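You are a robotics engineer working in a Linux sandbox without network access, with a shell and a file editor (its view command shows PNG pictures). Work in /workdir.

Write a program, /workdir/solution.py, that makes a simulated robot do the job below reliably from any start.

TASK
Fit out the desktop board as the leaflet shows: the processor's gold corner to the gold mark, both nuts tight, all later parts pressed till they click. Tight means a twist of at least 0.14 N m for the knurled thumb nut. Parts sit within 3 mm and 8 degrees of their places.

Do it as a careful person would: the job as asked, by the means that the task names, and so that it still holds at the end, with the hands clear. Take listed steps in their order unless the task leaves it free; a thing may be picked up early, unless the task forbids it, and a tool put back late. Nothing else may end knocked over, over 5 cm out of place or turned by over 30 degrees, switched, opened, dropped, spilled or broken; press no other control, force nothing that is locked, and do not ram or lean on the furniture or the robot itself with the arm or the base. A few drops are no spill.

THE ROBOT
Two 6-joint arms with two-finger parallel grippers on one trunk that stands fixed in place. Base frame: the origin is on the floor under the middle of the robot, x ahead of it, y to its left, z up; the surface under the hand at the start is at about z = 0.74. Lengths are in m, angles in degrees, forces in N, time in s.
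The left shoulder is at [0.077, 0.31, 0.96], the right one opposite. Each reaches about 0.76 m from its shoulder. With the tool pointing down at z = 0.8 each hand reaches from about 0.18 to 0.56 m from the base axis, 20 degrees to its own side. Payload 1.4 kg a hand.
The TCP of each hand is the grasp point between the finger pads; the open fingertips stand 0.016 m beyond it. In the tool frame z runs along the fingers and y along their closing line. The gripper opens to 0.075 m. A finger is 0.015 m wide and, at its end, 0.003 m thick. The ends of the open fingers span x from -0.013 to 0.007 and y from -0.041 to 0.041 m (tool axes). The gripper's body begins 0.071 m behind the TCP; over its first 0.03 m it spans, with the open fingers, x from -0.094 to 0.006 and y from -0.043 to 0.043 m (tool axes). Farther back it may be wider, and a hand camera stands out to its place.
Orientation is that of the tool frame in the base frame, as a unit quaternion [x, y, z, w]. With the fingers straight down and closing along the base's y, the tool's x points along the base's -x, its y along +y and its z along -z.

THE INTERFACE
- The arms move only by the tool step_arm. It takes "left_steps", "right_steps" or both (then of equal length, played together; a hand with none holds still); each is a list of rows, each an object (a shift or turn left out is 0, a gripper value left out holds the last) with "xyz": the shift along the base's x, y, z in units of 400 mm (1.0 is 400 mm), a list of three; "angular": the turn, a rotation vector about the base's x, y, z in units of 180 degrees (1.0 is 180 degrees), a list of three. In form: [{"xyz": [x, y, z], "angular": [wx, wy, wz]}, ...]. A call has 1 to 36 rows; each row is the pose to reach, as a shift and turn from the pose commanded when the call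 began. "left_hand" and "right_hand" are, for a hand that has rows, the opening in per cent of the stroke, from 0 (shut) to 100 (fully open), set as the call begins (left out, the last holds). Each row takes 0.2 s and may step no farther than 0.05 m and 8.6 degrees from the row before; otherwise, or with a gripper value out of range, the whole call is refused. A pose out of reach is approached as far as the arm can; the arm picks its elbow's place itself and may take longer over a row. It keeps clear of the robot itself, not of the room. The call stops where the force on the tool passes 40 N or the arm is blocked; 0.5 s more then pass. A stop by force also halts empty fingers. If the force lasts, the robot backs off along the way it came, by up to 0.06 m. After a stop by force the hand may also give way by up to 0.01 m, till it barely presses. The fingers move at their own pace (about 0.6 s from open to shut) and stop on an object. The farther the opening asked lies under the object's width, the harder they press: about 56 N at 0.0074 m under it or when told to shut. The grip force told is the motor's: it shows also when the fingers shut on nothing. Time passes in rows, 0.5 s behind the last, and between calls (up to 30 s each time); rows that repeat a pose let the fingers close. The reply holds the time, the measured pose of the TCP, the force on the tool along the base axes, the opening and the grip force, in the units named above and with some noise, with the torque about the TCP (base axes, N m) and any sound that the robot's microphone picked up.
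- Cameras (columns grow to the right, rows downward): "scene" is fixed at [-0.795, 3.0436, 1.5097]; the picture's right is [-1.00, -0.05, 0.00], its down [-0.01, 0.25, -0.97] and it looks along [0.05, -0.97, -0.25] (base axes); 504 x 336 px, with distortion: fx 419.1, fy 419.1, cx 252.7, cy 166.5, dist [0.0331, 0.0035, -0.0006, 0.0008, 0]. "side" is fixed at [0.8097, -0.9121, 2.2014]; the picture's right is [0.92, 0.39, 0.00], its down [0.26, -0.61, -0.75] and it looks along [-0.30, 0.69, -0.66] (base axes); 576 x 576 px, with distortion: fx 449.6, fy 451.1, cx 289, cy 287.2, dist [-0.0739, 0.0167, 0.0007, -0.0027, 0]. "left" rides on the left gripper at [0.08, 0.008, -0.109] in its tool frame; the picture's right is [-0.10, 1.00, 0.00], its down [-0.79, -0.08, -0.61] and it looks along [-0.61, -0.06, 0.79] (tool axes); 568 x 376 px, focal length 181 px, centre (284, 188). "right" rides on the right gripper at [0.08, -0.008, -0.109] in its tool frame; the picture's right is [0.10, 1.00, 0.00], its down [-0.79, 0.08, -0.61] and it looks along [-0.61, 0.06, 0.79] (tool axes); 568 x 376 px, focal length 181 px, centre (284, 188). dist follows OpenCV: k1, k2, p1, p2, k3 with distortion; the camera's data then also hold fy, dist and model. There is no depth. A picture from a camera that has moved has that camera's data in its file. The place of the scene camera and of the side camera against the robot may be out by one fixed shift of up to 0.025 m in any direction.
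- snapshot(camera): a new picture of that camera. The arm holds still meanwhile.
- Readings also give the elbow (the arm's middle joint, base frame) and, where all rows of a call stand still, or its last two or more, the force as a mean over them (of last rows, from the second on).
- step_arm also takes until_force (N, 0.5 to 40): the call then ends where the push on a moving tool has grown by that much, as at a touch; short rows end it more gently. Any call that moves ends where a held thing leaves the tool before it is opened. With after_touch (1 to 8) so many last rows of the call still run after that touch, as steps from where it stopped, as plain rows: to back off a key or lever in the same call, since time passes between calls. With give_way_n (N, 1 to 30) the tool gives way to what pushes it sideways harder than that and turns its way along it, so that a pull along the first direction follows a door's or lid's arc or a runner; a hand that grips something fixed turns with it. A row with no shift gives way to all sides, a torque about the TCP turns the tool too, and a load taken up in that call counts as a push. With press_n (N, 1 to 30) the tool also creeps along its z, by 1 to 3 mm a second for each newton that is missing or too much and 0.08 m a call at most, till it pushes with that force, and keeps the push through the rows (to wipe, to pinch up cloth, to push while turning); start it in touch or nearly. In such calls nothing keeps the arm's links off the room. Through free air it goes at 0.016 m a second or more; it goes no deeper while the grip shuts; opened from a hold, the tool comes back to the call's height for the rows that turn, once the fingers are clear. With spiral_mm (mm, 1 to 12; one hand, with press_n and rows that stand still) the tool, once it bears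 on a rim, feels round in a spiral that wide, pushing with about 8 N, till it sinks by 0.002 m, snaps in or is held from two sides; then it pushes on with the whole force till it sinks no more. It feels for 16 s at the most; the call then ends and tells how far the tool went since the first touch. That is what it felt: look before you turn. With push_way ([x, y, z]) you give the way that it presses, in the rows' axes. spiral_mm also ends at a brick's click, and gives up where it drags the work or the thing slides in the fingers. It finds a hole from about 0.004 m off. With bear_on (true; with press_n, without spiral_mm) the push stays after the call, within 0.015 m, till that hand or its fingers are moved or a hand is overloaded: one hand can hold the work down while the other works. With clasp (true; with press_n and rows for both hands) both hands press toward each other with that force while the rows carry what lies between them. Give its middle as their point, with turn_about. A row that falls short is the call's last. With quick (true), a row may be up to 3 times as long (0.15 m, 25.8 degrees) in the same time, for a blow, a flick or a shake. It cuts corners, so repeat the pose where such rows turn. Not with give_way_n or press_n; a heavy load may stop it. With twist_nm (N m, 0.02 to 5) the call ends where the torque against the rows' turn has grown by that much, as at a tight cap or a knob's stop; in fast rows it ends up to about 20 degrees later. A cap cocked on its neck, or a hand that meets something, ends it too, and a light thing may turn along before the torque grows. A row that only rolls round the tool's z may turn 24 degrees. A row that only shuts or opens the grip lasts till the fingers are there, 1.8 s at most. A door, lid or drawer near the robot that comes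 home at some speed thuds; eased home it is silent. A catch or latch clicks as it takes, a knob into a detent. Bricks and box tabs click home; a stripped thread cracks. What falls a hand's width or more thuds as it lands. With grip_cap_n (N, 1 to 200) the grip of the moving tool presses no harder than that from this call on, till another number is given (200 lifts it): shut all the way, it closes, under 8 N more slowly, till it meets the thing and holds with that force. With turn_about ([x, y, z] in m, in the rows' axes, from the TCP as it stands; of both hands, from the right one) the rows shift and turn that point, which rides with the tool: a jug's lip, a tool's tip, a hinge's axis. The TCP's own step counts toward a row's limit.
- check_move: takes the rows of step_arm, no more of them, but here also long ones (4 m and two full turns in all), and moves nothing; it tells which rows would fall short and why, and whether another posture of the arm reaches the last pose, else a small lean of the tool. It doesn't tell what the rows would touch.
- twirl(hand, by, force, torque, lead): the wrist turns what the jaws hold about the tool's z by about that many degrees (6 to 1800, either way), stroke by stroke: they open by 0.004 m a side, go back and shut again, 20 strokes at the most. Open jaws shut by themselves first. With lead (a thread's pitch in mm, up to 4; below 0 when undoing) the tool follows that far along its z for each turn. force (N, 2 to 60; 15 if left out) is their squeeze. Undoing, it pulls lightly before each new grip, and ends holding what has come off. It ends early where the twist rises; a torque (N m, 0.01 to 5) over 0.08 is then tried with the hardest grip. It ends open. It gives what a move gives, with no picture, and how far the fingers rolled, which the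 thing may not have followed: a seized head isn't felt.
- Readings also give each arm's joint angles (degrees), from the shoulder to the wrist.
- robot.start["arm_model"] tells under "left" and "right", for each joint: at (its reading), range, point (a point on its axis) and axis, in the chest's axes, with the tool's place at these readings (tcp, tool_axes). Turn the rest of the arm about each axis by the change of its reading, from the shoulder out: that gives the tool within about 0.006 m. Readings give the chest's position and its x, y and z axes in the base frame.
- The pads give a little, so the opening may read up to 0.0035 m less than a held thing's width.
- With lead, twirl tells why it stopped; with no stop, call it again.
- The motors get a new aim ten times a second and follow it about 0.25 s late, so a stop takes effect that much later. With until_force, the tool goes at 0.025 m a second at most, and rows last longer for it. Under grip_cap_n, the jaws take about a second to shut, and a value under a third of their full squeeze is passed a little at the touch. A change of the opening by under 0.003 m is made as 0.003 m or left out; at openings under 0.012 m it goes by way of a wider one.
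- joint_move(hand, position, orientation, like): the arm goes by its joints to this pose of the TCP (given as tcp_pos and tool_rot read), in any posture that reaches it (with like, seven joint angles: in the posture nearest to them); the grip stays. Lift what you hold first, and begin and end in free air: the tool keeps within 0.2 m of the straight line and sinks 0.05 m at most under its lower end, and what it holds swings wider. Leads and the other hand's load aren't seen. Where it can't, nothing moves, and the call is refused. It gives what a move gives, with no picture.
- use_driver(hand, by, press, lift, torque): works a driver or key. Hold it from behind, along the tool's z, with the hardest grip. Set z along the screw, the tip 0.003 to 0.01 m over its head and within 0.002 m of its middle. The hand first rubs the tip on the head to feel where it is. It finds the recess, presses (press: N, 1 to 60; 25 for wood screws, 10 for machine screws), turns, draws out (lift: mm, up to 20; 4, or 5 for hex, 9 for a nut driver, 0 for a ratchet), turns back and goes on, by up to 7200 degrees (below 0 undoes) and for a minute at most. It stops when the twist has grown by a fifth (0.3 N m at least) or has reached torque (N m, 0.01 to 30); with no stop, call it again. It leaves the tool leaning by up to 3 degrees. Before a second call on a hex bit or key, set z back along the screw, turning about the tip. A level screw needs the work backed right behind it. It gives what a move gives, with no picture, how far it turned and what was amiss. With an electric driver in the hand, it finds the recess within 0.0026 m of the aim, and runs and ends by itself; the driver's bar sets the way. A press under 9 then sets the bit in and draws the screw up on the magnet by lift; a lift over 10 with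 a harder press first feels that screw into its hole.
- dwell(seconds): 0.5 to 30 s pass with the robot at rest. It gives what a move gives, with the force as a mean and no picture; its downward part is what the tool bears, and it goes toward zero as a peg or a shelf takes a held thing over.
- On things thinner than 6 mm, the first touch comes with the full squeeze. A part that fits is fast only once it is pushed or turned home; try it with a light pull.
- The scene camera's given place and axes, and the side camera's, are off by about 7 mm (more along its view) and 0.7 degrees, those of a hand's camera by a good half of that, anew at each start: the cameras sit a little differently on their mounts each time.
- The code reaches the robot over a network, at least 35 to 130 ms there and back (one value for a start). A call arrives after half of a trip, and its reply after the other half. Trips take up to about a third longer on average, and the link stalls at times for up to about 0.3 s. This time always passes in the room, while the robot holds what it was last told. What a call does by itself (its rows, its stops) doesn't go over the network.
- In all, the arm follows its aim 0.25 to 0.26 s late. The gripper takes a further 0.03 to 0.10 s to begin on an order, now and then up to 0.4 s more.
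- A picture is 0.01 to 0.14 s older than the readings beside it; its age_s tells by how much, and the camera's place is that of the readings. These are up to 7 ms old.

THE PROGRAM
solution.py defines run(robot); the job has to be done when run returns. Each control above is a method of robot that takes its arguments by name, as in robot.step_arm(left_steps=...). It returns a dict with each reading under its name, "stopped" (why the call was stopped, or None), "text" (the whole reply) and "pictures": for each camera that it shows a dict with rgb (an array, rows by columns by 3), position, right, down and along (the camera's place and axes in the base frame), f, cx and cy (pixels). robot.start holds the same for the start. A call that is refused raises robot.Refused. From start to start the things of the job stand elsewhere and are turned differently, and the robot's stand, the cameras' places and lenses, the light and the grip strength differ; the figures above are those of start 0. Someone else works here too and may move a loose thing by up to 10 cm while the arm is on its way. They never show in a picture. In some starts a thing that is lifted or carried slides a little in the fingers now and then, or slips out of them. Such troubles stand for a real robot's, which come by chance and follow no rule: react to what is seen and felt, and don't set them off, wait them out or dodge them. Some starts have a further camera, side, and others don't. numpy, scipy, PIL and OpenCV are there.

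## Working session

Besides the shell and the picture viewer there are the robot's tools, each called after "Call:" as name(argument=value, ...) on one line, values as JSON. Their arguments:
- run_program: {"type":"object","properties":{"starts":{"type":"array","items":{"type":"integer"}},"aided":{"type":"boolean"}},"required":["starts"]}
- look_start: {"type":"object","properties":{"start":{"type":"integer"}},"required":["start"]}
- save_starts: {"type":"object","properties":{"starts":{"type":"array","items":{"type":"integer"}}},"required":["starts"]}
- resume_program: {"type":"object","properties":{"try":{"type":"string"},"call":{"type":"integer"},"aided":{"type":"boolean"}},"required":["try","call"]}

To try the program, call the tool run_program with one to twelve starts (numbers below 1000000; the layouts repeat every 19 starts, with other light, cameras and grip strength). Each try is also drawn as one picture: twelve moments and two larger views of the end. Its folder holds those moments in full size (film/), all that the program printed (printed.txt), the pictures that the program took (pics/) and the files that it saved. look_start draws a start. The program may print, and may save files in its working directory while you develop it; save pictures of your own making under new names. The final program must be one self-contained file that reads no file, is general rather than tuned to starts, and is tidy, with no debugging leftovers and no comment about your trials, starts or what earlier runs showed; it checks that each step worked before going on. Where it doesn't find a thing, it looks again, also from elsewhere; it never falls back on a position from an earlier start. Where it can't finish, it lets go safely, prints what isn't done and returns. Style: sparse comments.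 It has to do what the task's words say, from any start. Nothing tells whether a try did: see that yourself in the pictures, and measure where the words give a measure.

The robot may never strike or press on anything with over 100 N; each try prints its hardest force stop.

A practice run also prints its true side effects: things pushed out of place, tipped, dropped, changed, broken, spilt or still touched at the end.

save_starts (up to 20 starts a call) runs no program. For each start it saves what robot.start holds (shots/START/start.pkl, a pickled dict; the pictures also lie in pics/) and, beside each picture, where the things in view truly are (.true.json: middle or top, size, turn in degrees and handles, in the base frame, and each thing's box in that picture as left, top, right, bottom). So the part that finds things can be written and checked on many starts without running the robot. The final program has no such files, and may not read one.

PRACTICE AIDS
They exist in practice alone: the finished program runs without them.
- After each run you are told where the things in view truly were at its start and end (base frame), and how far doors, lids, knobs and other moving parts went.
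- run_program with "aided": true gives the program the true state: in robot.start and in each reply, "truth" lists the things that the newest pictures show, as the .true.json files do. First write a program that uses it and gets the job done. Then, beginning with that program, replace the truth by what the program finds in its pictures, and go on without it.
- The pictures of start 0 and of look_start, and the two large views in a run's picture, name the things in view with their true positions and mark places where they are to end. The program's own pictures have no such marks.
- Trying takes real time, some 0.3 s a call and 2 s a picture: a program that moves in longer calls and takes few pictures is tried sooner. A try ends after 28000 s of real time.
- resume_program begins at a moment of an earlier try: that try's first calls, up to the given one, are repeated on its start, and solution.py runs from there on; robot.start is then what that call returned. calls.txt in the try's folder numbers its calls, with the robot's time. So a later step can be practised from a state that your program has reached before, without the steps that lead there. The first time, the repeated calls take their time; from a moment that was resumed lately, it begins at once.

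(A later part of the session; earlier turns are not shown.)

```bash
cd /workdir; cat src/c_models.py
```

```text
# ---------------------------------------------------------------- the board and its parts

WHITE, BLACK, SLIT = (185, 185, 178), (52, 52, 54), (40, 40, 40)
SILVER, STEEL, GREY = (165, 168, 170), (135, 138, 142), (100, 102, 110)
GOLD, RED, GREEN = (190, 150, 60), (175, 52, 48), (50, 120, 70)
BLUE, MAT, PINK, WOOD = (48, 76, 130), (58, 105, 142), (195, 155, 168), (180, 150, 100)
TABLE_Z, BOARD_Z = 0.74, 0.754
SOCKET = (-48, -15)
STUDS = ((-48, 43), (-48, -73))


def rim(at, inner, wall, height, colour, gap=0):
    x, y = np.divide(inner, 2)
    solids = [box(2 * (x + wall), (s * y, s * (y + wall)), height, colour, at) for s in (1, -1)]
    runs = [(gap / 2, y), (-y, -gap / 2)] if gap else [(-y, y)]
    return solids + [box((s * x, s * (x + wall)), run, height, colour, at) for s in (1, -1) for run in runs]


def tray(at, inner, wall, floor, height, colour, gap=0):
    return rim(at, inner, wall, (0, height), colour, gap) + [box(*inner, (0, floor), colour, at)]


def slot(at, outer, height, colour, wall=2.3):
    return [box(*outer, (0, height), colour, at),
            box(*np.subtract(outer, 2 * wall), (0, height + 0.03), np.multiply(colour, 0.3), at, False)]


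def board_solids():
    solids = [box(244, 244, (-1.6, 0), BLUE), box(255, 255, (-14, -8.7), BLACK), box(23, 299, (-14, -10.5), BLACK)]
    solids += [disc((0, y), 9, (-11, -7.2), WHITE) for y in (-139.7, 139.7)]
    solids += [disc((x, y), 6, (0, 1.5), SILVER, hard=False) for x in (-116, 116) for y in (-116, 116)]
    solids += tray(SOCKET, (40.5, 40.5), 3, 3, 5.7, WHITE, 20) + tray((62, 38), (36.6, 36.6), 1.9, 1.5, 4, BLACK, 20)
    solids += tray((14, -20), (22.6, 80.7), 1.9, 2, 9, BLACK, 34) + [box(22, (22.3, 27.5), (0, 5.5), WHITE, (14, 0))]
    solids += tray((104, 102), (12.8, 12.8), 2, 1, 4.3, WHITE)
    for y in (18, -48):
        solids += tray((-109, y), (14.6, 56.6), 1.8, 1, 3.5, BLACK, 26)
    for at, length in (((58, -14), 27.4), ((54, -70), 31.4), ((62, 98), 19.4), ((104, 66), 19.4), ((108, -50), 89.4)):
        solids += slot(at, (7.4, length), 6.2, WHITE, 1.8)
    solids += slot((18, 50), (8.1, 24.3), 8.5, BLACK, 2)
    for y, colour in ((106, WHITE), (96, BLACK), (86, WHITE), (76, BLACK)):
        solids += slot((-42, y), (138.2, 7.5), 6, colour, 2.4)
        solids += [box(5, 7.5, (0, 10.6), colour, (-42 + x, y)) for x in (-71.6, 71.6)]
    for at in STUDS:
        solids += [disc(at, 9, (0, 13.8), STEEL), disc(at, 5, (13.8, 31.5), SILVER)]
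    for x, length, height in ((-16, 24, 27.6), (-46, 22, 15.6), (-72, 18, 29.6), (-96, 18, 25.6)):
        solids.append(box(length, 22, (0, height), SILVER, (x, -111)))
    for k in range(10):
        at = (-93.5, 38 - 13 * k)
        solids += [disc(at, 6.1, (0, 6.8), SILVER, sides=8), disc(at, 4.2, (0, 6.85), (160, 70, 75), 2, False, 8)]
    return solids + [prism([(-85, 28.5), (-85, 16), (-72.5, 16)], 2, (0, 0.05), GOLD, False)]


BOARD = Model(board_solids())


def processor():
    return [box(40, 40, (0, 3), (40, 90, 55)), box(36.8, 36.8, (3, 7), (160, 163, 165)),
            prism([(-17, 17), (-5, 17), (-17, 5)], 2, (3, 7.03), GOLD, False)]


def socket_frame():
    return [box((s * 23.5, s * 37), 58, (0, 8), RED) for s in (1, -1)] + [
        box(47, (s * 23.5, s * 29), (0, 8), RED) for s in (1, -1)]


def cooler():
    solids = [box(12.7, 116, (4, 7), GREY), box(58, 58, (7.6, 30), STEEL), box(38, 38, (0, 7.6), (120, 70, 40))]
    for y in (-58, 58):
        solids += [disc((0, y), 16, (4, 7), GREY), disc((0, y), 5.6, (4, 7.03), (40, 60, 80), hard=False)]
    return solids + rim((0, 0), (58.4, 58.4), 1.8, (27, 33.5), (80, 82, 90), 30)


def nut():
    return [disc((0, 0), 13.5, (0, 6.8), BLACK), disc((0, 0), 19.6, (6.8, 24), BLACK, sides=16),
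            disc((0, 0), 4.6, (0, 24.03), (15, 15, 15), hard=False)]


def fan():
    return [box(58, 58, (0, 14.7), BLACK), disc((0, 0), 55, (0, 14.72), (38, 38, 38), 2, False, 20),
            disc((0, 0), 18, (0, 14.8), (200, 110, 50), 2, False, 16)] + [
        disc((x, y), 4, (0, 15), SILVER, 2, False, 8) for x in (-24.5, 24.5) for y in (-24.5, 24.5)]


def square_sink():
    places = np.linspace(-16.4, 16.4, 7)
    return [box(36, 36, (0, 4), np.multiply(GOLD, 0.5))] + [
        box(3.2, 3.2, (4, 15), np.multiply(GOLD, 0.8), (x, y)) for x in places for y in places]


def long_sink():
    return [box(14, 56, (0, 9.7), GREY)] + [box(14, 1.1, (9.7, 24), GREY, (0, y)) for y in np.linspace(-27.45, 27.45, 14)]


def cell():
    return [disc((0, 10), 20, 3.2, SILVER, axis=0, sides=20)]


def drive():
    return [box(22, 80, (0, 2), (40, 90, 55)), box(21, (35, 40), (0, 2.05), GOLD, hard=False),
            box(18.3, (-36.4, 32.2), (2, 3.5), (190, 190, 190)), box((5.4, 9.15), (-36.4, 32.2), (2, 3.53), (40, 80, 150), hard=False)]


def drive_sink():
    return [box(22, 80, (0, 11), (30, 55, 110))]


def memory():
    return [box(133, 7, (4.4, 34), RED), box((31, 62), 7.4, (29, 34.2), (200, 200, 200), hard=False),
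            box((-66, 8), 2, (0, 4.4), GOLD), box((10, 66), 2, (0, 4.4), GOLD)]


def module(width, length, top, tongue, colour):
    return [box(width, length, (5, top), colour), box(2.2, tongue, (0, 5), GOLD)]


def wireless():
    return module(9, 30, 32, 22, SILVER) + [disc((0, y), 4, (32, 35), GOLD, sides=8) for y in (-8, 8)]


def start_button():
    return module(12.5, 20, 20, 14, (210, 170, 30)) + [disc((0, 0), 11, (20, 22), BLACK)]


def security():
    return module(8, 18, 24, 14, (110, 70, 150))


def buzzer():
    return [disc((0, 0), 12, (0, 16), BLACK, sides=16), disc((0, 0), 2.5, (0, 16.1), SILVER, 2, False, 8)]


def network_card():
    return [box(2, (-38, 26), (5, 52), GREEN), box(2, (-13, -6), (0, 5), GOLD), box(2, (-4, 13), (0, 5), GOLD),
            box((-15, 1), (-40, -38), (7, 54), SILVER)]


def video_card():
    solids = [box(2, (-72, 73), (5, 68), (25, 30, 28)), box((-16, -1), (-68, 72), (9, 65), BLACK),
              box((-16, 1), (-73.2, -72), (6, 70), SILVER), box((-12, -4), (-55, 60), (10, 65.1), (60, 170, 80), hard=False)]
    return solids + [disc((y, 37), 14, (-16.3, -2), (60, 150, 80), 0, False) for y in (-32, 35)]


FINGER = ((14.6, -7, 0.05, 2.7), (-12.2, -30.5, 0.85, 7.5), (-54, -67.6, 3.5, 24.7), (-62, -75, 3.8, 25))


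def fingers(opening):
    """Both fingers in the tool frame, from sections that give z, the back's x, and the inner and outer y."""
    sections = [[((back, 5.5), s * (opening / MM / 2 + np.array([inner, outer])), z) for z, back, inner, outer in FINGER]
                for s in (1, -1)]
    return Model([taper(a, b, BLACK) for finger in sections for a, b in zip(finger, finger[1:])])


def palm(opening):
    """The gripper's body and the fingers' sliders."""
    return Model([box((-94, 6), 88, (-101, -71), BLACK), box((-80, 6), opening / MM + 52, (-76, -60), BLACK),
                  box((-70, 14), 76, (-90, -76), BLACK), disc((-44, 0), 76, (-166, -100), BLACK)])
```

```bash
cd /workdir; cat src/d_track.py src/e_calib.py
```

```text
# ---------------------------------------------------------------- fitting a model to pictures

class View:
    """One picture of a hand camera with the state of its arm."""

    def __init__(self, side, rgb, q, lag, opening):
        self.side, self.pixels, self.q, self.lag, self.opening = side, rgb, q, lag, opening
        self.camera = self.tool = None
        self.gain = np.ones(3, np.float32)
        self.blocked = np.zeros((HEIGHT, WIDTH), np.uint8)

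    def crop(self, frame):
        return self.pixels[frame[1]:frame[3], frame[0]:frame[2]].astype(np.float32) / self.gain


def sample(image, points):
    flat = points.reshape(len(points), -1, 2).astype(np.float32)
    values = cv2.remap(image, flat[..., 0], flat[..., 1], cv2.INTER_LINEAR, borderMode=cv2.BORDER_REPLICATE)
    return values.reshape(points.shape[:-1] + image.shape[2:])


def surroundings(real, cover, scale=1.0):
    """The picture with the covered pixels filled in from around them."""
    known = cv2.erode((cover < 0.01).astype(np.float32), np.ones((2 * int(scale + 1) + 1,) * 2))
    total, weight = 1e-6 * real.mean((0, 1)), 1e-6
    for sigma, share in ((2.5 * scale, 1), (8 * scale, 0.02)):
        total = total + share * blur(real * known[..., None], sigma)
        weight = weight + share * blur(known, sigma)[..., None]
    return total / weight


def tint(colours, face, zoom, behind, real, usable):
    """Draws the face colours toward those in the picture."""
    rows = face.ravel()
    fine = lambda image: cv2.resize(image, face.shape[::-1], interpolation=cv2.INTER_NEAREST)
    area = np.bincount(rows, fine(usable.astype(np.float32)).ravel(), len(colours))[:, None] / zoom ** 2
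    fitted = colours.copy()
    for _ in range(3):
        miss = (real - blur(shrink(fitted[face], zoom) + behind, 0.6)) * usable[..., None]
        sums = np.stack([np.bincount(rows, fine(miss[..., c].copy()).ravel(), len(colours)) for c in range(3)], 1)
        fitted[1:] += ((1.3 * sums / zoom ** 2 + 1.5 * (colours - fitted)) / (area + 3))[1:]
    return fitted


class Edges:
    """Points on the visible edges of a model, each with its likeliest offsets in the picture."""

    STEP, HALF = 0.5, 6

    def __init__(self, view, model, T, others, reach, scale=1.0, adapt=False, most=500):
        self.camera, self.count = view.camera, 0
        frame = window(view.camera, apply(T, model.corners), reach + 6 * scale)
        if min(frame[2] - frame[0], frame[3] - frame[1]) < 8:
            return
        zoom = 3 if (frame[2] - frame[0]) * (frame[3] - frame[1]) < 16000 else 2
        colours, face, near, owner = render([(model, T)] + others, view.camera, frame, zoom)
        real, cover = view.crop(frame), shrink(owner >= 0, zoom)
        behind = (1 - cover)[..., None] * surroundings(real, cover, scale)
        if adapt:
            colours = tint(colours, face, zoom, behind, real, view.blocked[frame[1]:frame[3], frame[0]:frame[2]] == 0)
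        expected = blur(shrink(colours[face], zoom) + behind, 0.8 * scale)
        real = blur(real, 0.8 * np.sqrt(scale ** 2 - 0.6))
        kernel = np.ones((2 * zoom + 1,) * 2)
        own, rest = [cv2.dilate(near * mask, kernel)[zoom // 2::zoom, zoom // 2::zoom] for mask in (owner == 0, owner > 0)]
        usable = (own > 0) & (rest < own * 1.002) & (view.blocked[frame[1]:frame[3], frame[0]:frame[2]] == 0)
        usable[:3], usable[-3:], usable[:, :3], usable[:, -3:] = False, False, False, False
        at, normals = self.strongest(expected, usable, scale, most)
        self.count = len(at)
        if self.count:
            self.pixels, self.normals, self.scale = at + frame[:2], normals, scale
            depth = 1 / own[at[:, 1].astype(int), at[:, 0].astype(int)]
            self.points = apply(inv(T), view.camera[:3, 3] + rays(view.camera, self.pixels) * depth[:, None])
            self.match(expected, real, at, reach)

    @staticmethod
    def strongest(image, usable, scale, most):
        gx, gy = [cv2.Scharr(image, cv2.CV_32F, *d) / 32 for d in ((1, 0), (0, 1))]
        xx, yy, xy = (gx * gx).sum(2), (gy * gy).sum(2), (gx * gy).sum(2)
        strength = np.sqrt(xx + yy) * scale / np.sqrt(image.mean(2) + 20)
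        v, u = np.nonzero(usable & (strength > 0.55))
        at = np.c_[u, v].astype(float)
        if not len(at):
            return at, at
        angle = 0.5 * np.arctan2(2 * xy[v, u], xx[v, u] - yy[v, u])
        normals = np.c_[np.cos(angle), np.sin(angle)]
        keep = np.flatnonzero((strength[v, u] >= sample(strength, at + normals)) &
                              (strength[v, u] >= sample(strength, at - normals)))
        keep = np.random.default_rng(0).permutation(keep)[:most]
        return at[keep], normals[keep]

    def match(self, expected, real, at, reach):
        step = self.STEP * self.scale
        n = int(np.ceil(reach / step)) + 1
        along = self.normals[:, ::-1] * (1, -1) * self.scale

        def profiles(image, half):
            line = at[:, None] + self.normals[:, None] * (np.arange(-half, half + 1) * step)[:, None]
            return sum(sample(image, line + k * along[:, None]) for k in (-1, 0, 1)) / 3

        weights = np.exp(-0.5 * (np.arange(-self.HALF, self.HALF + 1) / 3.2) ** 2).astype(np.float32)
        weights /= weights.sum()
        want = profiles(expected, self.HALF).transpose(0, 2, 1)
        seen = np.lib.stride_tricks.sliding_window_view(profiles(real, self.HALF + n), len(weights), 1)
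        want, seen = want - (want @ weights)[..., None], seen - (seen @ weights)[..., None]
        power = ((want ** 2) @ weights).sum(1)[:, None]
        score = np.einsum('nck,nsck->ns', want * weights, seen) / np.sqrt(
            power * (((seen ** 2) @ weights).sum(2) + 0.06 * power + 6))
        left, middle, right = score[:, :-2], score[:, 1:-1], score[:, 2:]
        peaks = np.where((middle >= left) & (middle > right), middle, 0)
        offsets = (np.arange(1 - n, n) + 0.5 * (right - left) / np.maximum(2 * middle - left - right, 1e-6)) * step
        best = np.argsort(-peaks, 1)[:, :3]
        self.offsets = np.take_along_axis(offsets, best, 1)
        self.quality = np.clip((np.take_along_axis(peaks, best, 1) - 0.4) / 0.5, 0, 1) ** 2

    def linearise(self, T):
        """Present offsets of the points, and their change with a step of the model."""
        world = apply(T, self.points)
        local = (world - self.camera[:3, 3]) @ self.camera[:3, :3]
        ray = local[:, :2] / local[:, 2:]
        slope = np.c_[self.normals, -(self.normals * ray).sum(1)] * FOCAL / local[:, 2:] @ self.camera[:3, :3].T
        offsets = ((ray * FOCAL + CENTRE - self.pixels) * self.normals).sum(1)
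        return offsets, np.c_[slope, np.cross(world - T[:3, 3], slope)]


class Fit:
    """The pose that best fits the edges, its covariance, and the share of edges that agree."""

    def __init__(self, model, prior, covariance, views, others=(), rounds=(1, 1), start=None, most=500):
        self.T, self.covariance = (prior if start is None else start), covariance
        self.information, self.share, self.count = np.zeros((6, 6)), 0.0, 0
        precision = np.linalg.inv(covariance)
        for k, scale in enumerate(rounds):
            reach = scale * (6 if k == 0 or scale > 1 else 3)
            sets = [Edges(v, model, self.T, list(others(v) if callable(others) else others), reach, scale,
                          scale == 1 and (k > 0 or len(rounds) == 1), most) for v in views]
            sets = [e for e in sets if e.count]
            if not sets:
                return
            self.solve(sets, prior, precision, scale, reach / 2)

    def solve(self, sets, prior, precision, scale, width):
        offsets, quality = np.vstack([e.offsets for e in sets]), np.vstack([e.quality for e in sets])
        for sigma in np.r_[np.geomspace(width, 0.45 * scale, 6), [0.45 * scale] * 2]:
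            now, J = [np.concatenate(a) for a in zip(*[e.linearise(self.T) for e in sets])]
            error = offsets - now[:, None]
            likely = quality * np.exp(-0.5 * (error / sigma) ** 2)
            likely /= likely.sum(1, keepdims=True) + 0.15
            weight = likely.sum(1)
            noise = (2.2 * sigma) ** 2
            self.information = (J.T * weight) @ J / noise
            self.covariance = np.linalg.inv(self.information + precision)
            pull = J.T @ (likely * error).sum(1) / noise + precision @ difference(prior, self.T)
            self.T = moved(self.T, self.covariance @ pull)
        self.share, self.count = weight.mean() * 1.15, weight.sum()


# ---------------------------------------------------------------- calibration of the arms

def carry(offset):
    """Maps a step about one point to the same motion about a point offset from it."""
    A = np.broadcast_to(np.eye(6), offset.shape[:-1] + (6, 6)).copy()
    A[..., :3, 3:] = np.cross(offset[..., None, :], np.eye(3))
    return A


class Calibration:
    """Joint errors, camera mounts and the board's pose, fitted to all sightings so far.

    A joint's error is an offset plus terms in its load, its backlash and its angle."""

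    JOINT_SD = DEG * np.array([[2.5] * 6, [0.01, 0.15, 0.4, 0.8, 0.5, 0.5], [0.1] * 6, [0.3] * 6, [0.15] * 6]).ravel()
    MOUNT_SD = np.r_[0.005, 0.005, 0.009, np.full(3, 0.6 * DEG)]
    BOARD_SD = np.r_[0.1, 0.1, 0.003, 0.3 * DEG, 0.3 * DEG, 8 * DEG]
    JITTER = DEG * np.array([0.06, 0.04, 0.04, 0.06, 0.06, 0.06])
    SIZE = len(JOINT_SD) + 6

    def __init__(self, mounts):
        self.nominal = dict(mounts, board=pose(p=(0.55, -0.05, BOARD_Z)))
        self.precision = np.diag(np.r_[np.tile(np.r_[self.JOINT_SD, self.MOUNT_SD], 2), self.BOARD_SD] ** -2)
        self.x = np.zeros(len(self.precision))
        self.covariance = np.linalg.inv(self.precision)
        self.sightings = {side: [] for side in SIDE}
        self.fingers = {side: [] for side in SIDE}

    def columns(self, side):
        start = self.SIZE * (side == 'right')
        return slice(start, start + self.SIZE - 6), slice(start + self.SIZE - 6, start + self.SIZE)

    @staticmethod
    def terms(side, q, lag):
        swing = q - (0, 0.7, 0, 0.3, 0, 0)
        return np.hstack([np.diag(t) for t in (np.ones(6), weight_torque(side, q), lag, np.sin(swing), 1 - np.cos(swing))])

    @property
    def board(self):
        return moved(self.nominal['board'], self.x[-6:])

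    def mount(self, side):
        return self.nominal[side] @ moved(np.eye(4), self.x[self.columns(side)[1]])

    def true_angles(self, side, q, lag=np.zeros(6)):
        return q + self.terms(side, q, lag) @ self.x[self.columns(side)[0]]

    def read_angles(self, side, q, lag=np.zeros(6)):
        read = q
        for _ in range(3):
            read = read + q - self.true_angles(side, read, lag)
        return read

    def camera_model(self, side, q, terms):
        """Cameras, and how the board's apparent pose depends on the unknowns and on the joints."""
        joints, mount = self.columns(side)
        tools, origins, axes = chain(side, q + terms @ self.x[joints])
        cameras, centre = tools @ self.mount(side), self.board[:3, 3]
        by_joint = np.concatenate([np.cross(axes, centre - origins), axes], 2).transpose(0, 2, 1)
        axes = np.zeros((len(q), 6, 6))
        axes[:, :3, :3] = axes[:, 3:, 3:] = cameras[:, :3, :3]
        J = np.zeros((len(q), 6, len(self.x)))
        J[..., joints], J[..., mount] = by_joint @ terms, carry(centre - cameras[:, :3, 3]) @ axes
        J[..., -6:] = -np.eye(6)
        return cameras, J, (by_joint * self.JITTER ** 2) @ by_joint.transpose(0, 2, 1)

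    def predict(self, view):
        """Places the view's camera, and tells how uncertain the board's pose is in it."""
        terms = self.terms(view.side, view.q, view.lag)
        cameras, J, jitter = self.camera_model(view.side, view.q[None], terms[None])
        view.camera, view.tool = cameras[0], cameras[0] @ inv(self.mount(view.side))
        return J[0] @ self.covariance @ J[0].T + jitter[0] + spread(0.2, 0.02)

    def add_board(self, view, fit):
        noise = np.linalg.inv(fit.information + np.linalg.inv(spread(30, 20))) + spread(0.15, 0.03)
        self.sightings[view.side].append((view.q, self.terms(view.side, view.q, view.lag), inv(view.camera) @ fit.T, noise))

    def add_fingers(self, side, seen, information):
        self.fingers[side].append((seen, information))

    def solve(self, rounds=2):
        for _ in range(rounds):
            H, g = self.precision.copy(), self.precision @ self.x
            for side in SIDE:
                if self.sightings[side]:
                    q, terms, seen, noise = [np.array(a) for a in zip(*self.sightings[side])]
                    cameras, J, jitter = self.camera_model(side, q, terms)
                    boards, board = cameras @ seen, self.board
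                    r = np.c_[boards[:, :3, 3] - board[:3, 3], rotvec(boards[:, :3, :3] @ board[:3, :3].T)]
                    W = np.linalg.inv(noise + jitter)
                    if len(r) > 5:
                        W /= 1 + np.einsum('ni,nij,nj->n', r, W, r)[:, None, None] / 20
                    H += np.einsum('nia,nib->ab', J, W @ J)
                    g += np.einsum('nia,nij,nj->a', J, W, r)
                mount, columns = self.mount(side), self.columns(side)[1]
                J = carry(-mount[:3, 3]) @ np.kron(np.eye(2), mount[:3, :3])
                for seen, W in self.fingers[side]:
                    H[columns, columns] += J.T @ W @ J
                    g[columns] += J.T @ W @ difference(mount @ seen, np.eye(4))
            self.covariance = np.linalg.inv(H)
            self.x = self.x - self.covariance @ g


def ground_map(view, z, corner, size, pitch):
    """The picture as seen from above on the level z, with x along the rows and y down the columns."""
    x, y = np.meshgrid(*[c + np.arange(n) * pitch for c, n in zip(corner, size)])
    points = np.stack([x, y, np.full_like(x, z)], -1)
    pixels = project(view.camera, points)
    seen = ((points - view.camera[:3, 3]) @ view.camera[:3, 2] > 0.01) & (pixels > 0).all(-1)
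    seen &= (pixels < (WIDTH - 1, HEIGHT - 1)).all(-1) & (sample(view.blocked, pixels) == 0)
    return sample(view.crop((0, 0, WIDTH, HEIGHT)), pixels), seen


def search_board(view):
    """Rough poses of the board in a picture, the likeliest first."""
    pitch, corner, half = 0.003, np.array([0.25, -0.42]), 50
    image, seen = ground_map(view, BOARD_Z, corner, (210, 250), pitch)
    image[~seen] = np.median(image[seen], 0)
    found = []
    for yaw, size in itertools.product(np.arange(-15, 16, 5) * DEG, (0.9, 1.0, 1.1)):
        above = pose(np.diag([1., -1, -1]), (0, 0, pitch * FOCAL / size))
        frame = (WIDTH // 2 - half, HEIGHT // 2 - half, WIDTH // 2 + half, HEIGHT // 2 + half)
        colours, face, _, _ = render([(BOARD, pose(rz(yaw)))], above, frame)
        colours[0] = MAT
        score = cv2.matchTemplate(blur(image, 1.2), blur(shrink(colours[face], 2)[::-1], 1.2), cv2.TM_CCOEFF_NORMED)
        _, best, _, at = cv2.minMaxLoc(score)
        centre, eye = np.r_[corner + (np.add(at, half) - 0.5) * pitch, BOARD_Z], view.camera[:3, 3]
        found.append((best, pose(rz(yaw), eye + (centre - eye) / size)))
    return [T for _, T in sorted(found, key=lambda f: -f[0])]
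```

```bash
cd /workdir; cat src/f_arm.py src/g_terrain.py src/z_dev.py xlib.py x5.py
```

```text
# ---------------------------------------------------------------- driving the arms

FORWARD = DEG * np.array([0.3, 1.4, 0.8, 0.95, 1.0, 0.85])
BACKWARD = -DEG * np.array([0.35, 1.6, 1.0, 0.9, 0.85, 0.8])
STIFFNESS = np.array([66, 66, 66, 30, 9, 9.])


def read_pose(reply, side):
    return pose(Rotation.from_quat(reply[side + '_tool_rot']).as_matrix(), reply[side + '_tcp_pos'])


def nominal_mount(side):
    s = SIDE[side]
    axes = [[-0.0976 * s, -0.78687, -0.60936], [0.99523, -0.0769 * s, -0.0601 * s], [0.00043 * s, -0.61231, 0.79062]]
    return pose(Rotation.from_matrix(axes).as_matrix(), (0.08, 0.008 * s, -0.109))


def read_angles(reply, side):
    """The joint readings, sharpened by the finer reading of the tool's position."""
    a, s = np.array(reply[side + '_joint angles']) * DEG, SIDE[side]
    q = np.array([-s * a[0], a[1], a[3] - np.pi / 2, a[4], s * (a[5] - np.pi / 2), -s * a[6]])
    J = jacobian(side, q)[:3]
    return q + J.T @ np.linalg.solve(J @ J.T + 0.01 * np.eye(3), reply[side + '_tcp_pos'] - fk(side, q)[:3, 3])


class Arm:
    """One arm in the terms of its own readings: what it was told, and where it has got to."""

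    BACKLASH = 0.15 * DEG

    def __init__(self, robot, side):
        self.robot, self.side = robot, side
        self.q = self.aim = read_angles(robot.start, side)
        self.lag = np.zeros(6)
        self.take(robot.start)

    def take(self, reply, path=()):
        """Takes the readings. Which way each gear last turned is reckoned from the aims on the way."""
        q, last = read_angles(reply, self.side), self.q
        for aim in list(path) + [None]:
            now = q if aim is None else np.clip(last, aim - FORWARD, aim - BACKWARD)
            if aim is None and len(path):
                now = np.where(abs(now - last) < 0.7 * DEG, np.where((now - last) * self.lag < 0, last, now), now)
            self.lag, last = np.clip(self.lag + (now - last) / self.BACKLASH, -1, 1), now
        self.q, self.reply = q, reply
        self.opening, self.force = reply[self.side + '_grip_width'], np.array(reply[self.side + '_ft_force'])

    def ramp(self, start, goal, pace=1.0):
        """Joint angles from start to goal in steps that one row allows."""
        ends = fk(self.side, np.linspace(start, goal, 9))
        length = norm(np.diff(ends[:, :3, 3], axis=0)).max() / 0.042
        angle = norm(rotvec(ends[1:, :3, :3] @ ends[:-1, :3, :3].transpose(0, 2, 1))).max() / (7.5 * DEG)
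        rows = max(1, int(np.ceil(8 * max(length, angle, abs(goal - start).max() / (8 * 9 * DEG)) / pace)))
        return list(np.linspace(start, goal, rows + 1)[1:])

    def play(self, path, opening=None, **options):
        for first in range(0, len(path), 36):
            part = np.array(path[first:first + 36])
            base = fk(self.side, self.aim)
            steps = [difference(T, base) for T in fk(self.side, part)]
            call = {self.side + '_steps': [{'xyz': list(s[:3] / 0.4), 'angular': list(s[3:] / np.pi)} for s in steps]}
            if opening is not None:
                call[self.side + '_hand'] = float(np.clip(opening / 0.075 * 100, 0, 100))
            reply = self.robot.step_arm(**call, **options)
            self.aim = part[-1]
            self.take(reply, part)
        return reply

    def picture(self):
        shot = self.robot.snapshot(camera=self.side)['pictures'][self.side]
        return View(self.side, shot['rgb'], self.q, self.lag, self.opening)



# ---------------------------------------------------------------- room for the hands

class Terrain:
    """The height of everything on the table, and how far points are from it."""

    CORNER, PITCH, SHAPE = np.array([0.08, -0.8]), 0.0015, (620, 1040)
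    RADII = np.array([0, 1.5, 3, 4.5, 7.5, 12, 18, 27]) * MM

    def __init__(self, things, level=TABLE_Z):
        height = np.full(self.SHAPE, level, np.float32)
        bodies = [apply(T, s.corners) for model, T in things for s in model.solids if s.hard]
        for corners in sorted(bodies, key=lambda c: c[:, 2].max()):
            if corners[:, 2].max() > level:
                outline = cv2.convexHull(np.round((corners[:, 1::-1] - self.CORNER[::-1]) / self.PITCH * 16).astype(np.int32))
                cv2.fillConvexPoly(height, outline, float(corners[:, 2].max()), shift=4)
        levels = [height]
        for step in np.round(np.diff(self.RADII) / self.PITCH).astype(int):
            levels.append(cv2.dilate(levels[-1], cv2.getStructuringElement(cv2.MORPH_ELLIPSE, (2 * step + 1,) * 2)))
        self.levels = np.stack(levels, -1)
        self.reach = np.r_[0, (self.RADII[1:] + self.RADII[:-1]) / 2].astype(np.float32)

    def heights(self, points):
        cells = np.clip(np.round((points[..., :2] - self.CORNER) / self.PITCH).astype(int), 0, np.subtract(self.SHAPE, 1))
        return self.levels[cells[..., 0], cells[..., 1]]

    def distance(self, points, floor=None):
        """Negative within things. Whatever is no higher than floor is left out."""
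        heights = self.heights(points)
        above = points[..., 2:].astype(np.float32) - heights
        if floor is not None:
            above[heights <= floor] = 1
        beside = np.hypot(self.reach, np.maximum(above, 0)).min(-1)
        return np.where(above[..., 0] < 0, above[..., 0], np.minimum(beside, self.RADII[-1]))

    def clearance(self, poses, points, floor=None):
        """The least distance of balls, given as x, y, z and radius, at each of the poses."""
        return (self.distance(apply(poses, points[:, :3]), floor) - points[:, 3]).min(-1)


def finger_points(opening):
    z, back, inner, outer = np.array(FINGER)[::-1].T
    points = []
    for level in (14.6, 11, 7, 2, -4, -12, -21, -31, -42, -54):
        rear = np.interp(level, z, back)
        for x in np.linspace(rear, 5.5, 3 + int(-rear / 22)):
            for y in (np.interp(level, z, inner), np.interp(level, z, outer))[level < 7:]:
                points += [(x, s * (opening / MM / 2 + y), level, 0) for s in (1, -1)]
    return np.array(points) * MM


def body_points(opening):
    """The gripper's body, the camera with its bracket, and the wrist."""
    reach = opening / MM / 2 + 26
    points = [(x, y, -71, 0) for x in np.linspace(-94, 6, 6) for y in np.linspace(-43, 43, 5)]
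    points += [(x, y, z, 0) for x in (-78, -50, -22, 6) for y in (-reach, reach) for z in (-62, -76)]
    points += [(x, y, -101, 0) for x in (-94, -44, 6) for y in (-44, 0, 44)]
    points += [(87, 0, -118, 19), (62, 0, -133, 10), (35, 0, -149, 10), (8, 0, -160, 14)]
    points += [(-44 + 24 * np.cos(a), 24 * np.sin(a), z, 16) for a in np.arange(6) * np.pi / 3 for z in (-125, -165, -200)]
    return np.array(points) * MM


def hand_points(opening):
    return np.vstack([finger_points(opening), body_points(opening)])

import pickle, time, os
np.set_printoptions(precision=2, suppress=True, linewidth=170)
LOG = []
class Spy:
    def __init__(s, robot, n=0): s._r, s.start, s.Refused, s.n = robot, robot.start, robot.Refused, n
    def __getattr__(s, name):
        def call(**kw):
            s.n += 1
            r = getattr(s._r, name)(**kw)
            LOG.append((s.n, name, {k: v for k, v in kw.items() if 'steps' not in k}, {k: v for k, v in r.items() if k != 'pictures'}))
            return r
        return call
    def __reduce__(s): return (int, (s.n,))
def extra(r):
    return ' | '.join(l for l in r['text'].split('\n') if not re.match(r'(t:|chest|(left|right)[_ ](tcp_pos|tool_rot|ft_|grip_w|finger_f|joint|elbow|mean))', l))
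def plain(o): return {k: v for k, v in o.__dict__.items()}
import sys,types
def _register():
    m=sys.modules['sol']=types.ModuleType('sol');m.__dict__.update(globals())
    for c in list(globals().values()):
        if isinstance(c,type) and c.__module__==__name__: c.__module__='sol'
        if isinstance(c,types.FunctionType) and c.__module__==__name__: c.__module__='sol'
def dump(o,name): _register();pickle.dump(o,open(name,'wb'))
def undump(name): _register();return pickle.load(open(name,'rb'))
def mmdeg(d): return np.r_[d[:3]*1e3,d[3:]/DEG]
E_POS=np.array([.3,1.4,.8,.95,1.0,.85])*DEG;E_NEG=-np.array([.35,1.6,1.0,.9,.85,.8])*DEG
KP=np.array([66,66,66,30,9,9.]);MID=(E_POS+E_NEG)/2
class Lab:
    def __init__(s,robot):
        s.robot=robot;s.arms={k:Arm(robot,k) for k in SIDE};s.cal=Calibration({k:nominal_mount(k) for k in SIDE});s.V=[];s.held={k:None for k in SIDE};s.seated=[]
    def tool(s,a): return fk(a.side,s.cal.true_angles(a.side,a.q,a.lag))
    def Q(s,a,T,lag=np.zeros(6)):
        q,room=ik(a.side,T);assert room.min()>0,('reach',room);return s.cal.read_angles(a.side,q,lag)
    def say(s,a):
        t=extra(a.reply)
        t=' | '.join(x for x in t.split(' | ') if 'allow a turn' not in x)
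        if t: print('   !!',s.robot.n,t)
    def go(s,a,T,pace=1,**kw):
        q=s.Q(a,T);d=q-a.q;q=q+np.where(d>.3*DEG,E_POS,np.where(d<-.3*DEG,E_NEG,0));a.play(a.ramp(a.aim,q,pace)+[q],**kw);s.say(a)
    def line(s,a,T,step=.006,**kw):
        T0=s.tool(a);d=difference(T,T0);n=max(2,int(max(norm(d[:3])/step,norm(d[3:])/(3*DEG))))
        qs=[a.q]+[s.Q(a,moved(T0,d*(k+1)/n))+(a.q-s.Q(a,T0))*(1-(k+1)/n) for k in range(n)];path=[];e=a.aim-a.q
        for p,q in zip(qs,qs[1:]):
            w=np.clip(abs(q-p)/(.05*DEG),0,1);e=e+w*(np.where(q>p,E_POS,E_NEG)-e)*.8;path.append(q+e)
        a.play(path+path[-1:],**kw);s.say(a)
    def look(s,a,add=True,tag='',board=True):
        cal=s.cal;v=a.picture();v.n=s.robot.n;cov=cal.predict(v);sd=np.sqrt(np.diag(cov));mt=cal.mount(a.side)
        mask=lambda th:cv2.dilate((render(th,cal.mount(a.side),(0,0,WIDTH,HEIGHT),1)[3]>=0).astype(np.uint8),np.ones((5,5)))
        if not s.held[a.side] and v.opening>.02 and len(cal.fingers[a.side])<6:
            v.blocked[232:]=1;cam=v.camera;v.camera=mt;f=Fit(fingers(v.opening),np.eye(4),spread(8,.8),[v],rounds=(1,1) if cal.fingers[a.side] else (3,2,1,1))
            if f.share>.6: cal.add_fingers(a.side,inv(mt)@f.T,np.linalg.inv(np.linalg.inv(f.information+np.linalg.inv(spread(30,5)))+spread(.2,.2)));cal.solve();cov=cal.predict(v)
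            else: v.camera=cam
        v.blocked=mask([(palm(v.opening),np.eye(4))]);v.hand=[(fingers(v.opening),v.tool)]
        v.board=cal.board;v.fit=None
        if board:
            oth=v.hand+([(s.held[a.side][0],v.tool@s.held[a.side][1])] if s.held[a.side] else [])+[(m,cal.board@T) for m,T in s.seated]
            if not cal.sightings[v.side]:
                cand=search_board(v)[:2]+[cal.board];f=max([Fit(BOARD,cal.board,cov,[v],oth,rounds=(3,2,2,1,1),start=T) for T in cand],key=lambda f:f.share)
            else: f=Fit(BOARD,cal.board,cov*(4 if add else 30),[v],oth,rounds=(2,1,1) if sd[:3].max()>.002 or not add else (1,1))
            (print if not tag or f.share<.55 else lambda *a:0)(s.robot.n,tag,'d',mmdeg(difference(f.T,cal.board)),'share %.2f n %d'%(f.share,f.count))
            if f.share>.5:
                v.fit=f;rel=inv(f.T)@v.camera
                if add: cal.add_board(v,f);cal.solve(3)
                v.camera=cal.board@rel;v.tool=v.camera@inv(cal.mount(a.side));v.hand=[(v.hand[0][0],v.tool)];v.board=cal.board
        s.V.append(dict(plain(v),blocked=None,hand=None,fit=None,tag=tag,held=s.held[a.side] and s.held[a.side][1]));return v
    def inhand(s,a,v,sd=(1.5,2),rounds=(1,1)):
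        m,G=s.held[a.side];A=np.kron(np.eye(2),v.tool[:3,:3]);cov=A@spread(np.array([1,.3,1])*sd[0],np.array([.3,1,.3])*sd[1])@A.T
        f=Fit(m,v.tool@G,cov,[v],v.hand+[(BOARD,v.board)]+[(k,v.board@T) for k,T in s.seated],rounds=rounds)
        G2=inv(v.tool)@f.T;v.note='inhand %s sh %.2f'%(mmdeg(difference(G2,G)),f.share);s.held[a.side]=(m,G2);return f.T
    def drive(s,a,path,**kw):
        full=[];last=a.aim
        for q in path: full+=a.ramp(last,q);last=q
        a.play(full,**kw);s.say(a)
    def hover(s,a,qg,up,which=np.ones(6,bool),sg=np.array([1,1,1,-1,1,1]),amount=np.array([1,2.5,2,2,1.5,1.5])*DEG):
        """run-up to qg with joint 2 held back by up; returns the miss"""
        if not hasattr(a,'e'): a.e=np.where(sg>0,E_POS,E_NEG)
        g=qg-np.array([0,up,0,0,0,0]);back=np.where(sg>0,E_NEG,E_POS)
        if not which[2]: amount=amount*[1,0,1,1,1,1]
        rest=a.q+MID*0;p0=np.where(which,g-sg*amount+back,rest);p1=np.where(which,g-sg*amount+a.e,rest);p2=np.where(which,g+a.e,rest)
        s.drive(a,[p0,p0]+list(np.linspace(p1,p2,6))+[p2]);miss=g-a.q;a.e=a.e+.5*np.where(which,miss,0);return miss
    def lateral(s,a,qg,point):
        J=jacobian(a.side,qg,point);d=J@(a.q-qg);return d-J[:,1]*d[2]/J[2,1]
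    def approach(s,a,T,point,up=.012,tol=.0005,tries=5,qg=None):
        qg=s.Q(a,T,np.array([1,1,1,-1,1,1])) if qg is None else qg;J=jacobian(a.side,qg,point);up=up/abs(J[2,1]);which=np.ones(6,bool);goal=qg.copy();out=[]
        for k in range(tries):
            s.hover(a,goal,up,which);d=s.lateral(a,qg,point);out.append(mmdeg(d)[:2].round(1).tolist())
            if norm(d[:2])<tol: break
            A=(J-np.outer(J[:,1],J[2]/J[2,1]))[:2,3:5];dq=-np.linalg.solve(A,d[:2]);which=np.zeros(6,bool);which[3:5]=norm(A.T)*abs(dq)>tol*.6
            goal=a.q.copy();goal[3:5]+=dq
        print('    approach',out,'rot',(d[3:]/DEG).round(1),'height %.1f'%((J@(a.q-qg))[2]*1e3));return qg
    def descend(s,a,qg,over=0,step=.3*DEG):
        q=a.q.copy();e=E_POS[1];path=[]
        for x in np.r_[np.arange(q[1],qg[1]+over,step),qg[1]+over]: p=q.copy();p[1]=x+e;path.append(p)
        s.drive(a,path+path[-1:])
    def push(s,a,q,F,point,rows=4,M=(0,0,0),**kw):
        J=jacobian(a.side,q,point);e=J.T@np.r_[F,M]/KP;s.drive(a,list(np.linspace(a.aim,q+e,rows+1)[1:])+[q+e]*2,**kw)
    def survey(s,a):
        k=-SIDE[a.side]
        s.go(a,pose(pointing(15*k*DEG,30*DEG),(.44,-.12*k-.02*(k<0),.95)));s.look(a)
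        for y,t,r,p in((45,10,-50,(.46,-.10,.90)),(10,45,20,(.58,-.12,.89)),(30,15,80,(.45,-.13,.91)),(70,35,0,(.47,-.02,.88)),(20,-5,-20,(.42,-.12,.87))):
            s.go(a,pose(pointing(y*k*DEG,t*DEG,r*k*DEG),(p[0],p[1]*k-.04*(k<0),p[2])));s.look(a)
    def grip(s,a,o,**kw): a.play([a.aim]*4,opening=o,**kw);s.say(a);print('    grip',a.opening,a.reply[a.side+'_finger_force'])
def save(L,name='state'): V=L.V;L.V=[];dump(L,name+'.pkl');L.V=V;dump((V,LOG),'log.pkl');print('saved',name,L.robot.n)
def resume(robot,path):
    L=undump(path);L.robot=Spy(robot,L.robot)
    for a in L.arms.values(): a.robot=L.robot
    return L
PARK={s:ik(s,pose(pointing(35*SIDE[s]*DEG),(.27,.45*SIDE[s],.98)))[0] for s in SIDE}
def viewpoint(L,a,terrain,target,distance):
    radial=np.arctan2(*(target-shoulder(a.side))[1::-1]);mt=L.cal.mount(a.side)
    yaw,tilt,off,far=[g.ravel() for g in np.meshgrid(np.arange(-30,31,15)*DEG,np.arange(-20,56,5)*DEG,np.arange(5,36,5)*DEG,[1,1.15,1.3,1.5])]
    R=pointing(radial+yaw,tilt);sight=np.einsum('nij,nj->ni',R,np.c_[-np.sin(off),0*off,np.cos(off)])
    T=pose(R,target-sight*(distance*far)[:,None]-R@mt[:3,3]);q,room=ik(a.side,T)
    cost=(1+sight[:,2])*3+(far-1)*2+((off-15*DEG)/(20*DEG))**2*.4+abs(yaw)*.1
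    ok=np.flatnonzero(room>5*DEG);ok=ok[np.argsort(cost[ok])][:400];ok=ok[terrain.clearance(T[ok],hand_points(.075))>.007]
    return T[ok[0]]
def run(robot):
    robot=Spy(robot);L=Lab(robot);cal=L.cal;PL=[]
    for a in L.arms.values():
        def play(path,opening=None,a=a,f=a.play,**kw):
            q0,a0=a.q,a.aim;r=f(path,opening,**kw);PL.append((a.side,q0,a0,np.array(path),a.q,a.force));return r
        a.play=play
    try:
        a=L.arms['left'];a.play(a.ramp(a.aim,PARK['left']))
        for side in('right','left'):
            a=L.arms[side];k=-SIDE[side]
            L.go(a,pose(pointing(15*k*DEG,25*DEG),(.44,-.05-.09*k,.95)));L.look(a,tag='first');b=cal.board[:3,3]
            for y,t,r,p in((45,10,-50,(-.07,-.07,.90)),(10,45,20,(.05,-.09,.90)),(30,15,80,(-.08,-.10,.91)),(60,35,0,(-.06,0,.89))):
                T=pose(pointing(y*k*DEG,t*DEG,r*k*DEG),(b[0]+p[0],b[1]+p[1]*k,p[2]))
                while ik(side,T)[1]<5*DEG: T=shifted(T,.03*(shoulder(side)-T[:3,3])*[1,1,0])
                L.go(a,T);L.look(a,tag='cal')
            ter=Terrain([(Model([box((170,400),600,(0,300),WHITE)]),cal.board)],.84)
            for x,y in((-.17,.10),(-.16,.33),(.10,.37),(.12,.2)):
                L.go(a,viewpoint(L,a,ter,apply(cal.board,np.array([x,-y*k,-.01])),.24));L.look(a,tag='area')
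            a.play(a.ramp(a.aim,PARK[side]))
        print('board',cal.board[:3,3]*1e3,rotvec(cal.board[:3,:3])/DEG)
    finally:
        for a in L.arms.values(): del a.play
        save(L);pickle.dump(PL,open('plays.pkl','wb'))
```

```bash
cd /workdir; cat x3.py x4.py tools/ds.py tools/base.py pv.py; cat t34.py
```

```text
def run(robot):
    robot=Spy(robot);L=Lab(robot);R=L.arms['right'];A=L.arms['left'];cal=L.cal
    try:
        L.go(A,pose(pointing(20*DEG),(.3,.42,.98)));L.survey(R);save(L,'survey')
        cpu=Model(processor());P=pose(rz(6*DEG),(.324,-.253,.753));G=pose(pointing(90*DEG),(0,0,.0146+.003))
        for h,r in((.07,(4,3,2,1,1)),(.022,(2,1,1))):
            L.go(R,shifted(P@G,h*Z),opening=.06);v=L.look(R,False,board=h>.05);P[2,3]=.753
            f=Fit(cpu,P,np.diag(np.r_[.01,.01,.0002,.005,.005,.1]**2),[v],v.hand,rounds=r);P=f.T;print('cpu',P[:3,3]*1e3,rotvec(P[:3,:3])/DEG,f.share,f.count)
        qg=L.approach(R,P@G,P[:3,3],.012,.001);L.descend(R,qg,-.15*DEG)
        for k in range(4):
            v=L.look(R,False,board=False);f=Fit(cpu,P,spread(np.array([2,2,.2]),.5),[v],v.hand,rounds=(1,1));d=difference(v.tool,f.T@G);print('at grasp',mmdeg(difference(f.T,P)),mmdeg(d),f.share)
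            if d[2]<.0007: break
            L.drive(R,[R.aim+np.array([0,d[2]/.3*.7,0,0,0,0])]*2)
        L.grip(R,0);L.held['right']=(cpu,inv(v.tool)@f.T);L.held['right'][1][1,3]=0;v=L.look(R,False,board=False);L.inhand(R,v,(1,1),rounds=(2,1,1));print(v.note)
        L.go(R,shifted(L.tool(R),.06*Z),.5);v=L.look(R,False,board=False);L.inhand(R,v,(.5,.5));print(v.note,mmdeg(difference(inv(L.held['right'][1]),G)))
        seat=lambda d:cal.board@pose(p=(-.048+d[0]*MM,-.015+d[1]*MM,.003+d[2]*MM))
        aim=lambda d:seat(d)@inv(L.held['right'][1])
        def where(tag,add=True):
            v=L.look(R,add,tag);keep=L.held['right'];T=L.inhand(R,v,(.2,.5));L.held['right']=keep;d=difference(inv(v.board)@T,pose(p=(-.048,-.015,.003)))
            print(robot.n,' >>',tag,mmdeg(d),'kin',mmdeg(difference(L.tool(R)@keep[1],seat((0,0,0))))[:3],'F',R.force,v.note[-7:]);return v,T
        L.go(R,aim((0,0,70)));where('high');save(L,'held')
        for k,off in enumerate([(0,0),(0,0),(0,0),(.8,0),(0,-.8),(-1.2,0),(0,1.2),(1,1),(2,0),(-2,0),(0,2),(0,-2)]):
            print('=== trial',off);p=seat((0,0,3))[:3,3];qg=L.approach(R,aim((*off,2.7)),p,.008,.002)
            L.descend(R,qg,.6*DEG);where('down',False)
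            L.push(R,R.q+[0,1.4*DEG,0,0,0,0],(0,0,-12),p);where('press',False)
            L.go(R,aim((0,0,25)),.5)
    finally: save(L)
def run(robot):
    L=resume(robot,'/workdir/runs/010_start8/held.pkl');robot=L.robot;R=L.arms['right'];cal=L.cal
    try:
        seat=lambda d:cal.board@pose(p=(-.048+d[0]*MM,-.015+d[1]*MM,.003+d[2]*MM))
        aim=lambda d:seat(d)@inv(L.held['right'][1])
        def where(tag,add=False):
            v=L.look(R,add,tag);T=v.tool@L.held['right'][1];return mmdeg(difference(inv(v.board)@T,pose(p=(-.048,-.015,.003))))
        p=seat((0,0,3))[:3,3];rng=np.random.default_rng(1)
        for k in range(2): L.approach(R,aim((0,0,2.7)),p,.008,.004);where('cal',True)
        for k in range(30):
            off=np.array([.3,0])+rng.uniform(-1.5,1.5,2)*(1 if k%3==0 else [1,0] if k%3==1 else [0,1])
            qg=L.Q(R,aim((*off,2.7)),np.array([1,1,1,-1,1,1]));J=jacobian('right',qg,p);L.hover(R,qg,.007/abs(J[2,1]));h=where('hover')
            w=cal.board[:3,:3].T@J[:3,1];pred=h[:3]-w*(h[2]-2.8)/w[2]
            L.descend(R,qg,.5*DEG);d=where('down')
            L.push(R,R.q+[0,1.4*DEG,0,0,0,0],(0,0,-12),p);e=where('press')
            print(k,off.round(1),'h %.1f'%h[2],'pred',pred[:2].round(1),'down',d[[0,1,2,5]].round(1),'press',e[:3].round(1),'IN' if e[2]<1 else '')
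            L.push(R,R.q,(0,0,6),p,rows=1);L.go(R,aim((0,0,20)),.5)
    finally: save(L)
exec(open('/workdir/tools/base.py').read());exec(open('/workdir/xlib.py').read())
RUNS={int(r.split('start')[1]):r for r in glob.glob('runs/01[345]_start*')}
def survey(s):
    L=pickle.load(open(RUNS[s]+'/state.pkl','rb'));V,_=pickle.load(open(RUNS[s]+'/log.pkl','rb'));out=[]
    for d in V:
        v=View.__new__(View);v.__dict__.update(d);out.append(v)
    return L,out
import sys,os,glob,pickle,time
os.chdir('/workdir');sys.path.insert(0,'/workdir')
for _f in sorted(glob.glob('src/[a-y]_*.py')): exec(compile(open(_f).read(),_f,'exec'))
from show import snaps,img,sheet
np.set_printoptions(precision=2,suppress=True,linewidth=170)
def gam(im,g=.6): return (255*np.clip(im/255,0,1)**g).astype(np.uint8)
def load8():
    ids,C=pickle.load(open('poses8.pkl','rb'));S=snaps('004_start8');return [img(S[i]) for i in ids],C
def outline(im,things,C,frame,k=5,g=.6,col=(255,255,0)):
    u0,v0,u1,v1=frame
    o=cv2.resize(gam(im[v0:v1,u0:u1],g),None,fx=k,fy=k,interpolation=cv2.INTER_CUBIC)
    if things:
        c,f,n,ow=render(things,C,frame,k);c=c[f]
        e=np.zeros(f.shape,bool);e[1:]|=abs(c[1:]-c[:-1]).max(2)>3;e[:,1:]|=abs(c[:,1:]-c[:,:-1]).max(2)>3
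        o[e]=(o[e]*.45+np.array(col)*.55).astype(np.uint8)
    return o[::-1,::-1]
sys.modules['sol']=sys.modules['__main__']
def mmdeg(d): return np.r_[d[:3]*1e3,d[3:]/DEG]
# pv.py RUN n1 n2 ... : centre crops of the pictures
import sys,glob,cv2,numpy as np
run=glob.glob('runs/%s*'%sys.argv[1])[0];fs=sorted(f for f in glob.glob(run+'/pics/*.png') if '/000_' not in f)
ids=[a for a in sys.argv[2:] if '=' not in a];o=dict(a.split('=') for a in sys.argv[2:] if '=' in a)
w,h,k,c,cy=int(o.get('w',160)),int(o.get('h',120)),float(o.get('k',4)),int(o.get('c',3)),int(o.get('cy',165));out=[]
for i in ids:
    f=fs[int(i)];im=cv2.imread(f)[max(0,cy-h//2):cy+h//2,max(0,284-w//2):284+w//2][::-1,::-1]
    im=cv2.resize((255*(im/255)**.7).astype(np.uint8),None,fx=k,fy=k,interpolation=cv2.INTER_CUBIC);cv2.putText(im,i+':'+f.split('/')[-1][:-4],(4,18),0,.6,(0,255,255),2);out.append(im)
while len(out)%c: out.append(out[0]*0)
cv2.imwrite('v/a.png',np.vstack([np.hstack(out[i:i+c]) for i in range(0,len(out),c)]))
exec(open('t33.py').read().split('base=dict')[0])
kind=lambda m:m.rstrip('0123456789')
def trial(title,sd0,sh0,learn=True,show=False):
    g0=lambda d,m:d.get(m,d.get(kind(m),1e-4));sd=np.array([g0(sd0,m) for m in names],float);sh=np.array([g0(sh0,m) for m in names],float);jit=np.array([.06,.04,.04,.06,.06,.06])*DEG
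    for it in range(12 if learn else 1):
        P=np.r_[sd,sd,20,20,3]**2;H=np.diag(sh**-2.);g=np.zeros(n);K=[];ld=0
        for A,y,N,JJ in S:
            Nn=sl.block_diag(*[a+(J*jit**2)@J.T for a,J in zip(N,JJ)]);C=Nn+(A*P)@A.T;Ci=np.linalg.inv(C);B=A[:,:n]+A[:,n:2*n];H+=B.T@Ci@B;g+=B.T@Ci@y;K.append((Ci,B));ld+=np.linalg.slogdet(C)[1]+y@Ci@y
        Hi=np.linalg.inv(H);mu=Hi@g;ev=ld-g@mu+np.linalg.slogdet(H)[1]+2*np.log(sh).sum();num=np.zeros(n);den=np.zeros(n);jn=np.zeros(6);jd=np.zeros(6);E=[]
        for (A,y,N,JJ),(Ci,B) in zip(S,K):
            al=Ci@(y-B@mu);u=A.T@al;w=(A*(Ci@A)).sum(0);num+=u[:n]**2+u[n:2*n]**2;den+=w[:n]+w[n:2*n]
            for i,J in enumerate(JJ):
                s_=slice(6*i,6*i+6);jn+=(J.T@al[s_])**2;jd+=np.diag(J.T@Ci[s_,s_]@J)
                if J.any() and np.trace(N[i][:3,:3])<1e-6: E.append(mmdeg(np.linalg.solve(Ci[s_,s_],al[s_])))
        if learn: sd=sd*np.where(sd>2e-4,np.sqrt(num/np.maximum(den,1e-12)).clip(.7,1.4),1);jit=jit*np.sqrt(jn/jd)
    print(title,'ev %.0f'%ev,'loo',np.sqrt(np.mean(np.square(E),0)),len(E),'jit',jit/DEG)
    if show: print(' | '.join('%s %.2f sd %.2f'%(m,mu[i],sd[i]) for i,m in enumerate(names) if sh[i]>1e-3 or sd[i]>1e-3))
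cur=dict(off=2.5,tau1=.15,tau2=.4,tau3=.8,tau4=.5,tau5=.5,lag=.1,sin=.3,cos=.15,mt=5,mt2=9,mr=.6)
trial('A',cur,dict(ax01=.3),False)
trial('B',cur,dict(ax01=3),False)
m1=dict(ax01=3,off=1,tau=1,lag=.2,sin=1,cos=1)
trial('C',cur,m1,True,True)
trial('D',cur,dict(m1,ax=1,flex=1),True)
trial('E',cur,dict(m1,len=3,tip=3),True)
trial('F',cur,dict(m1,sinb=3,sgn=.2),True)
trial('G',cur,dict(m1,ax=1,flex=1,len=3,tip=3,tipr=1,sinb=3,sgn=.2),True)
trial('H',dict(cur,ax=.1,len=.5),dict(m1,ax=1,flex=1,len=3,tip=3,tipr=1,sinb=3,sgn=.2),True)
```

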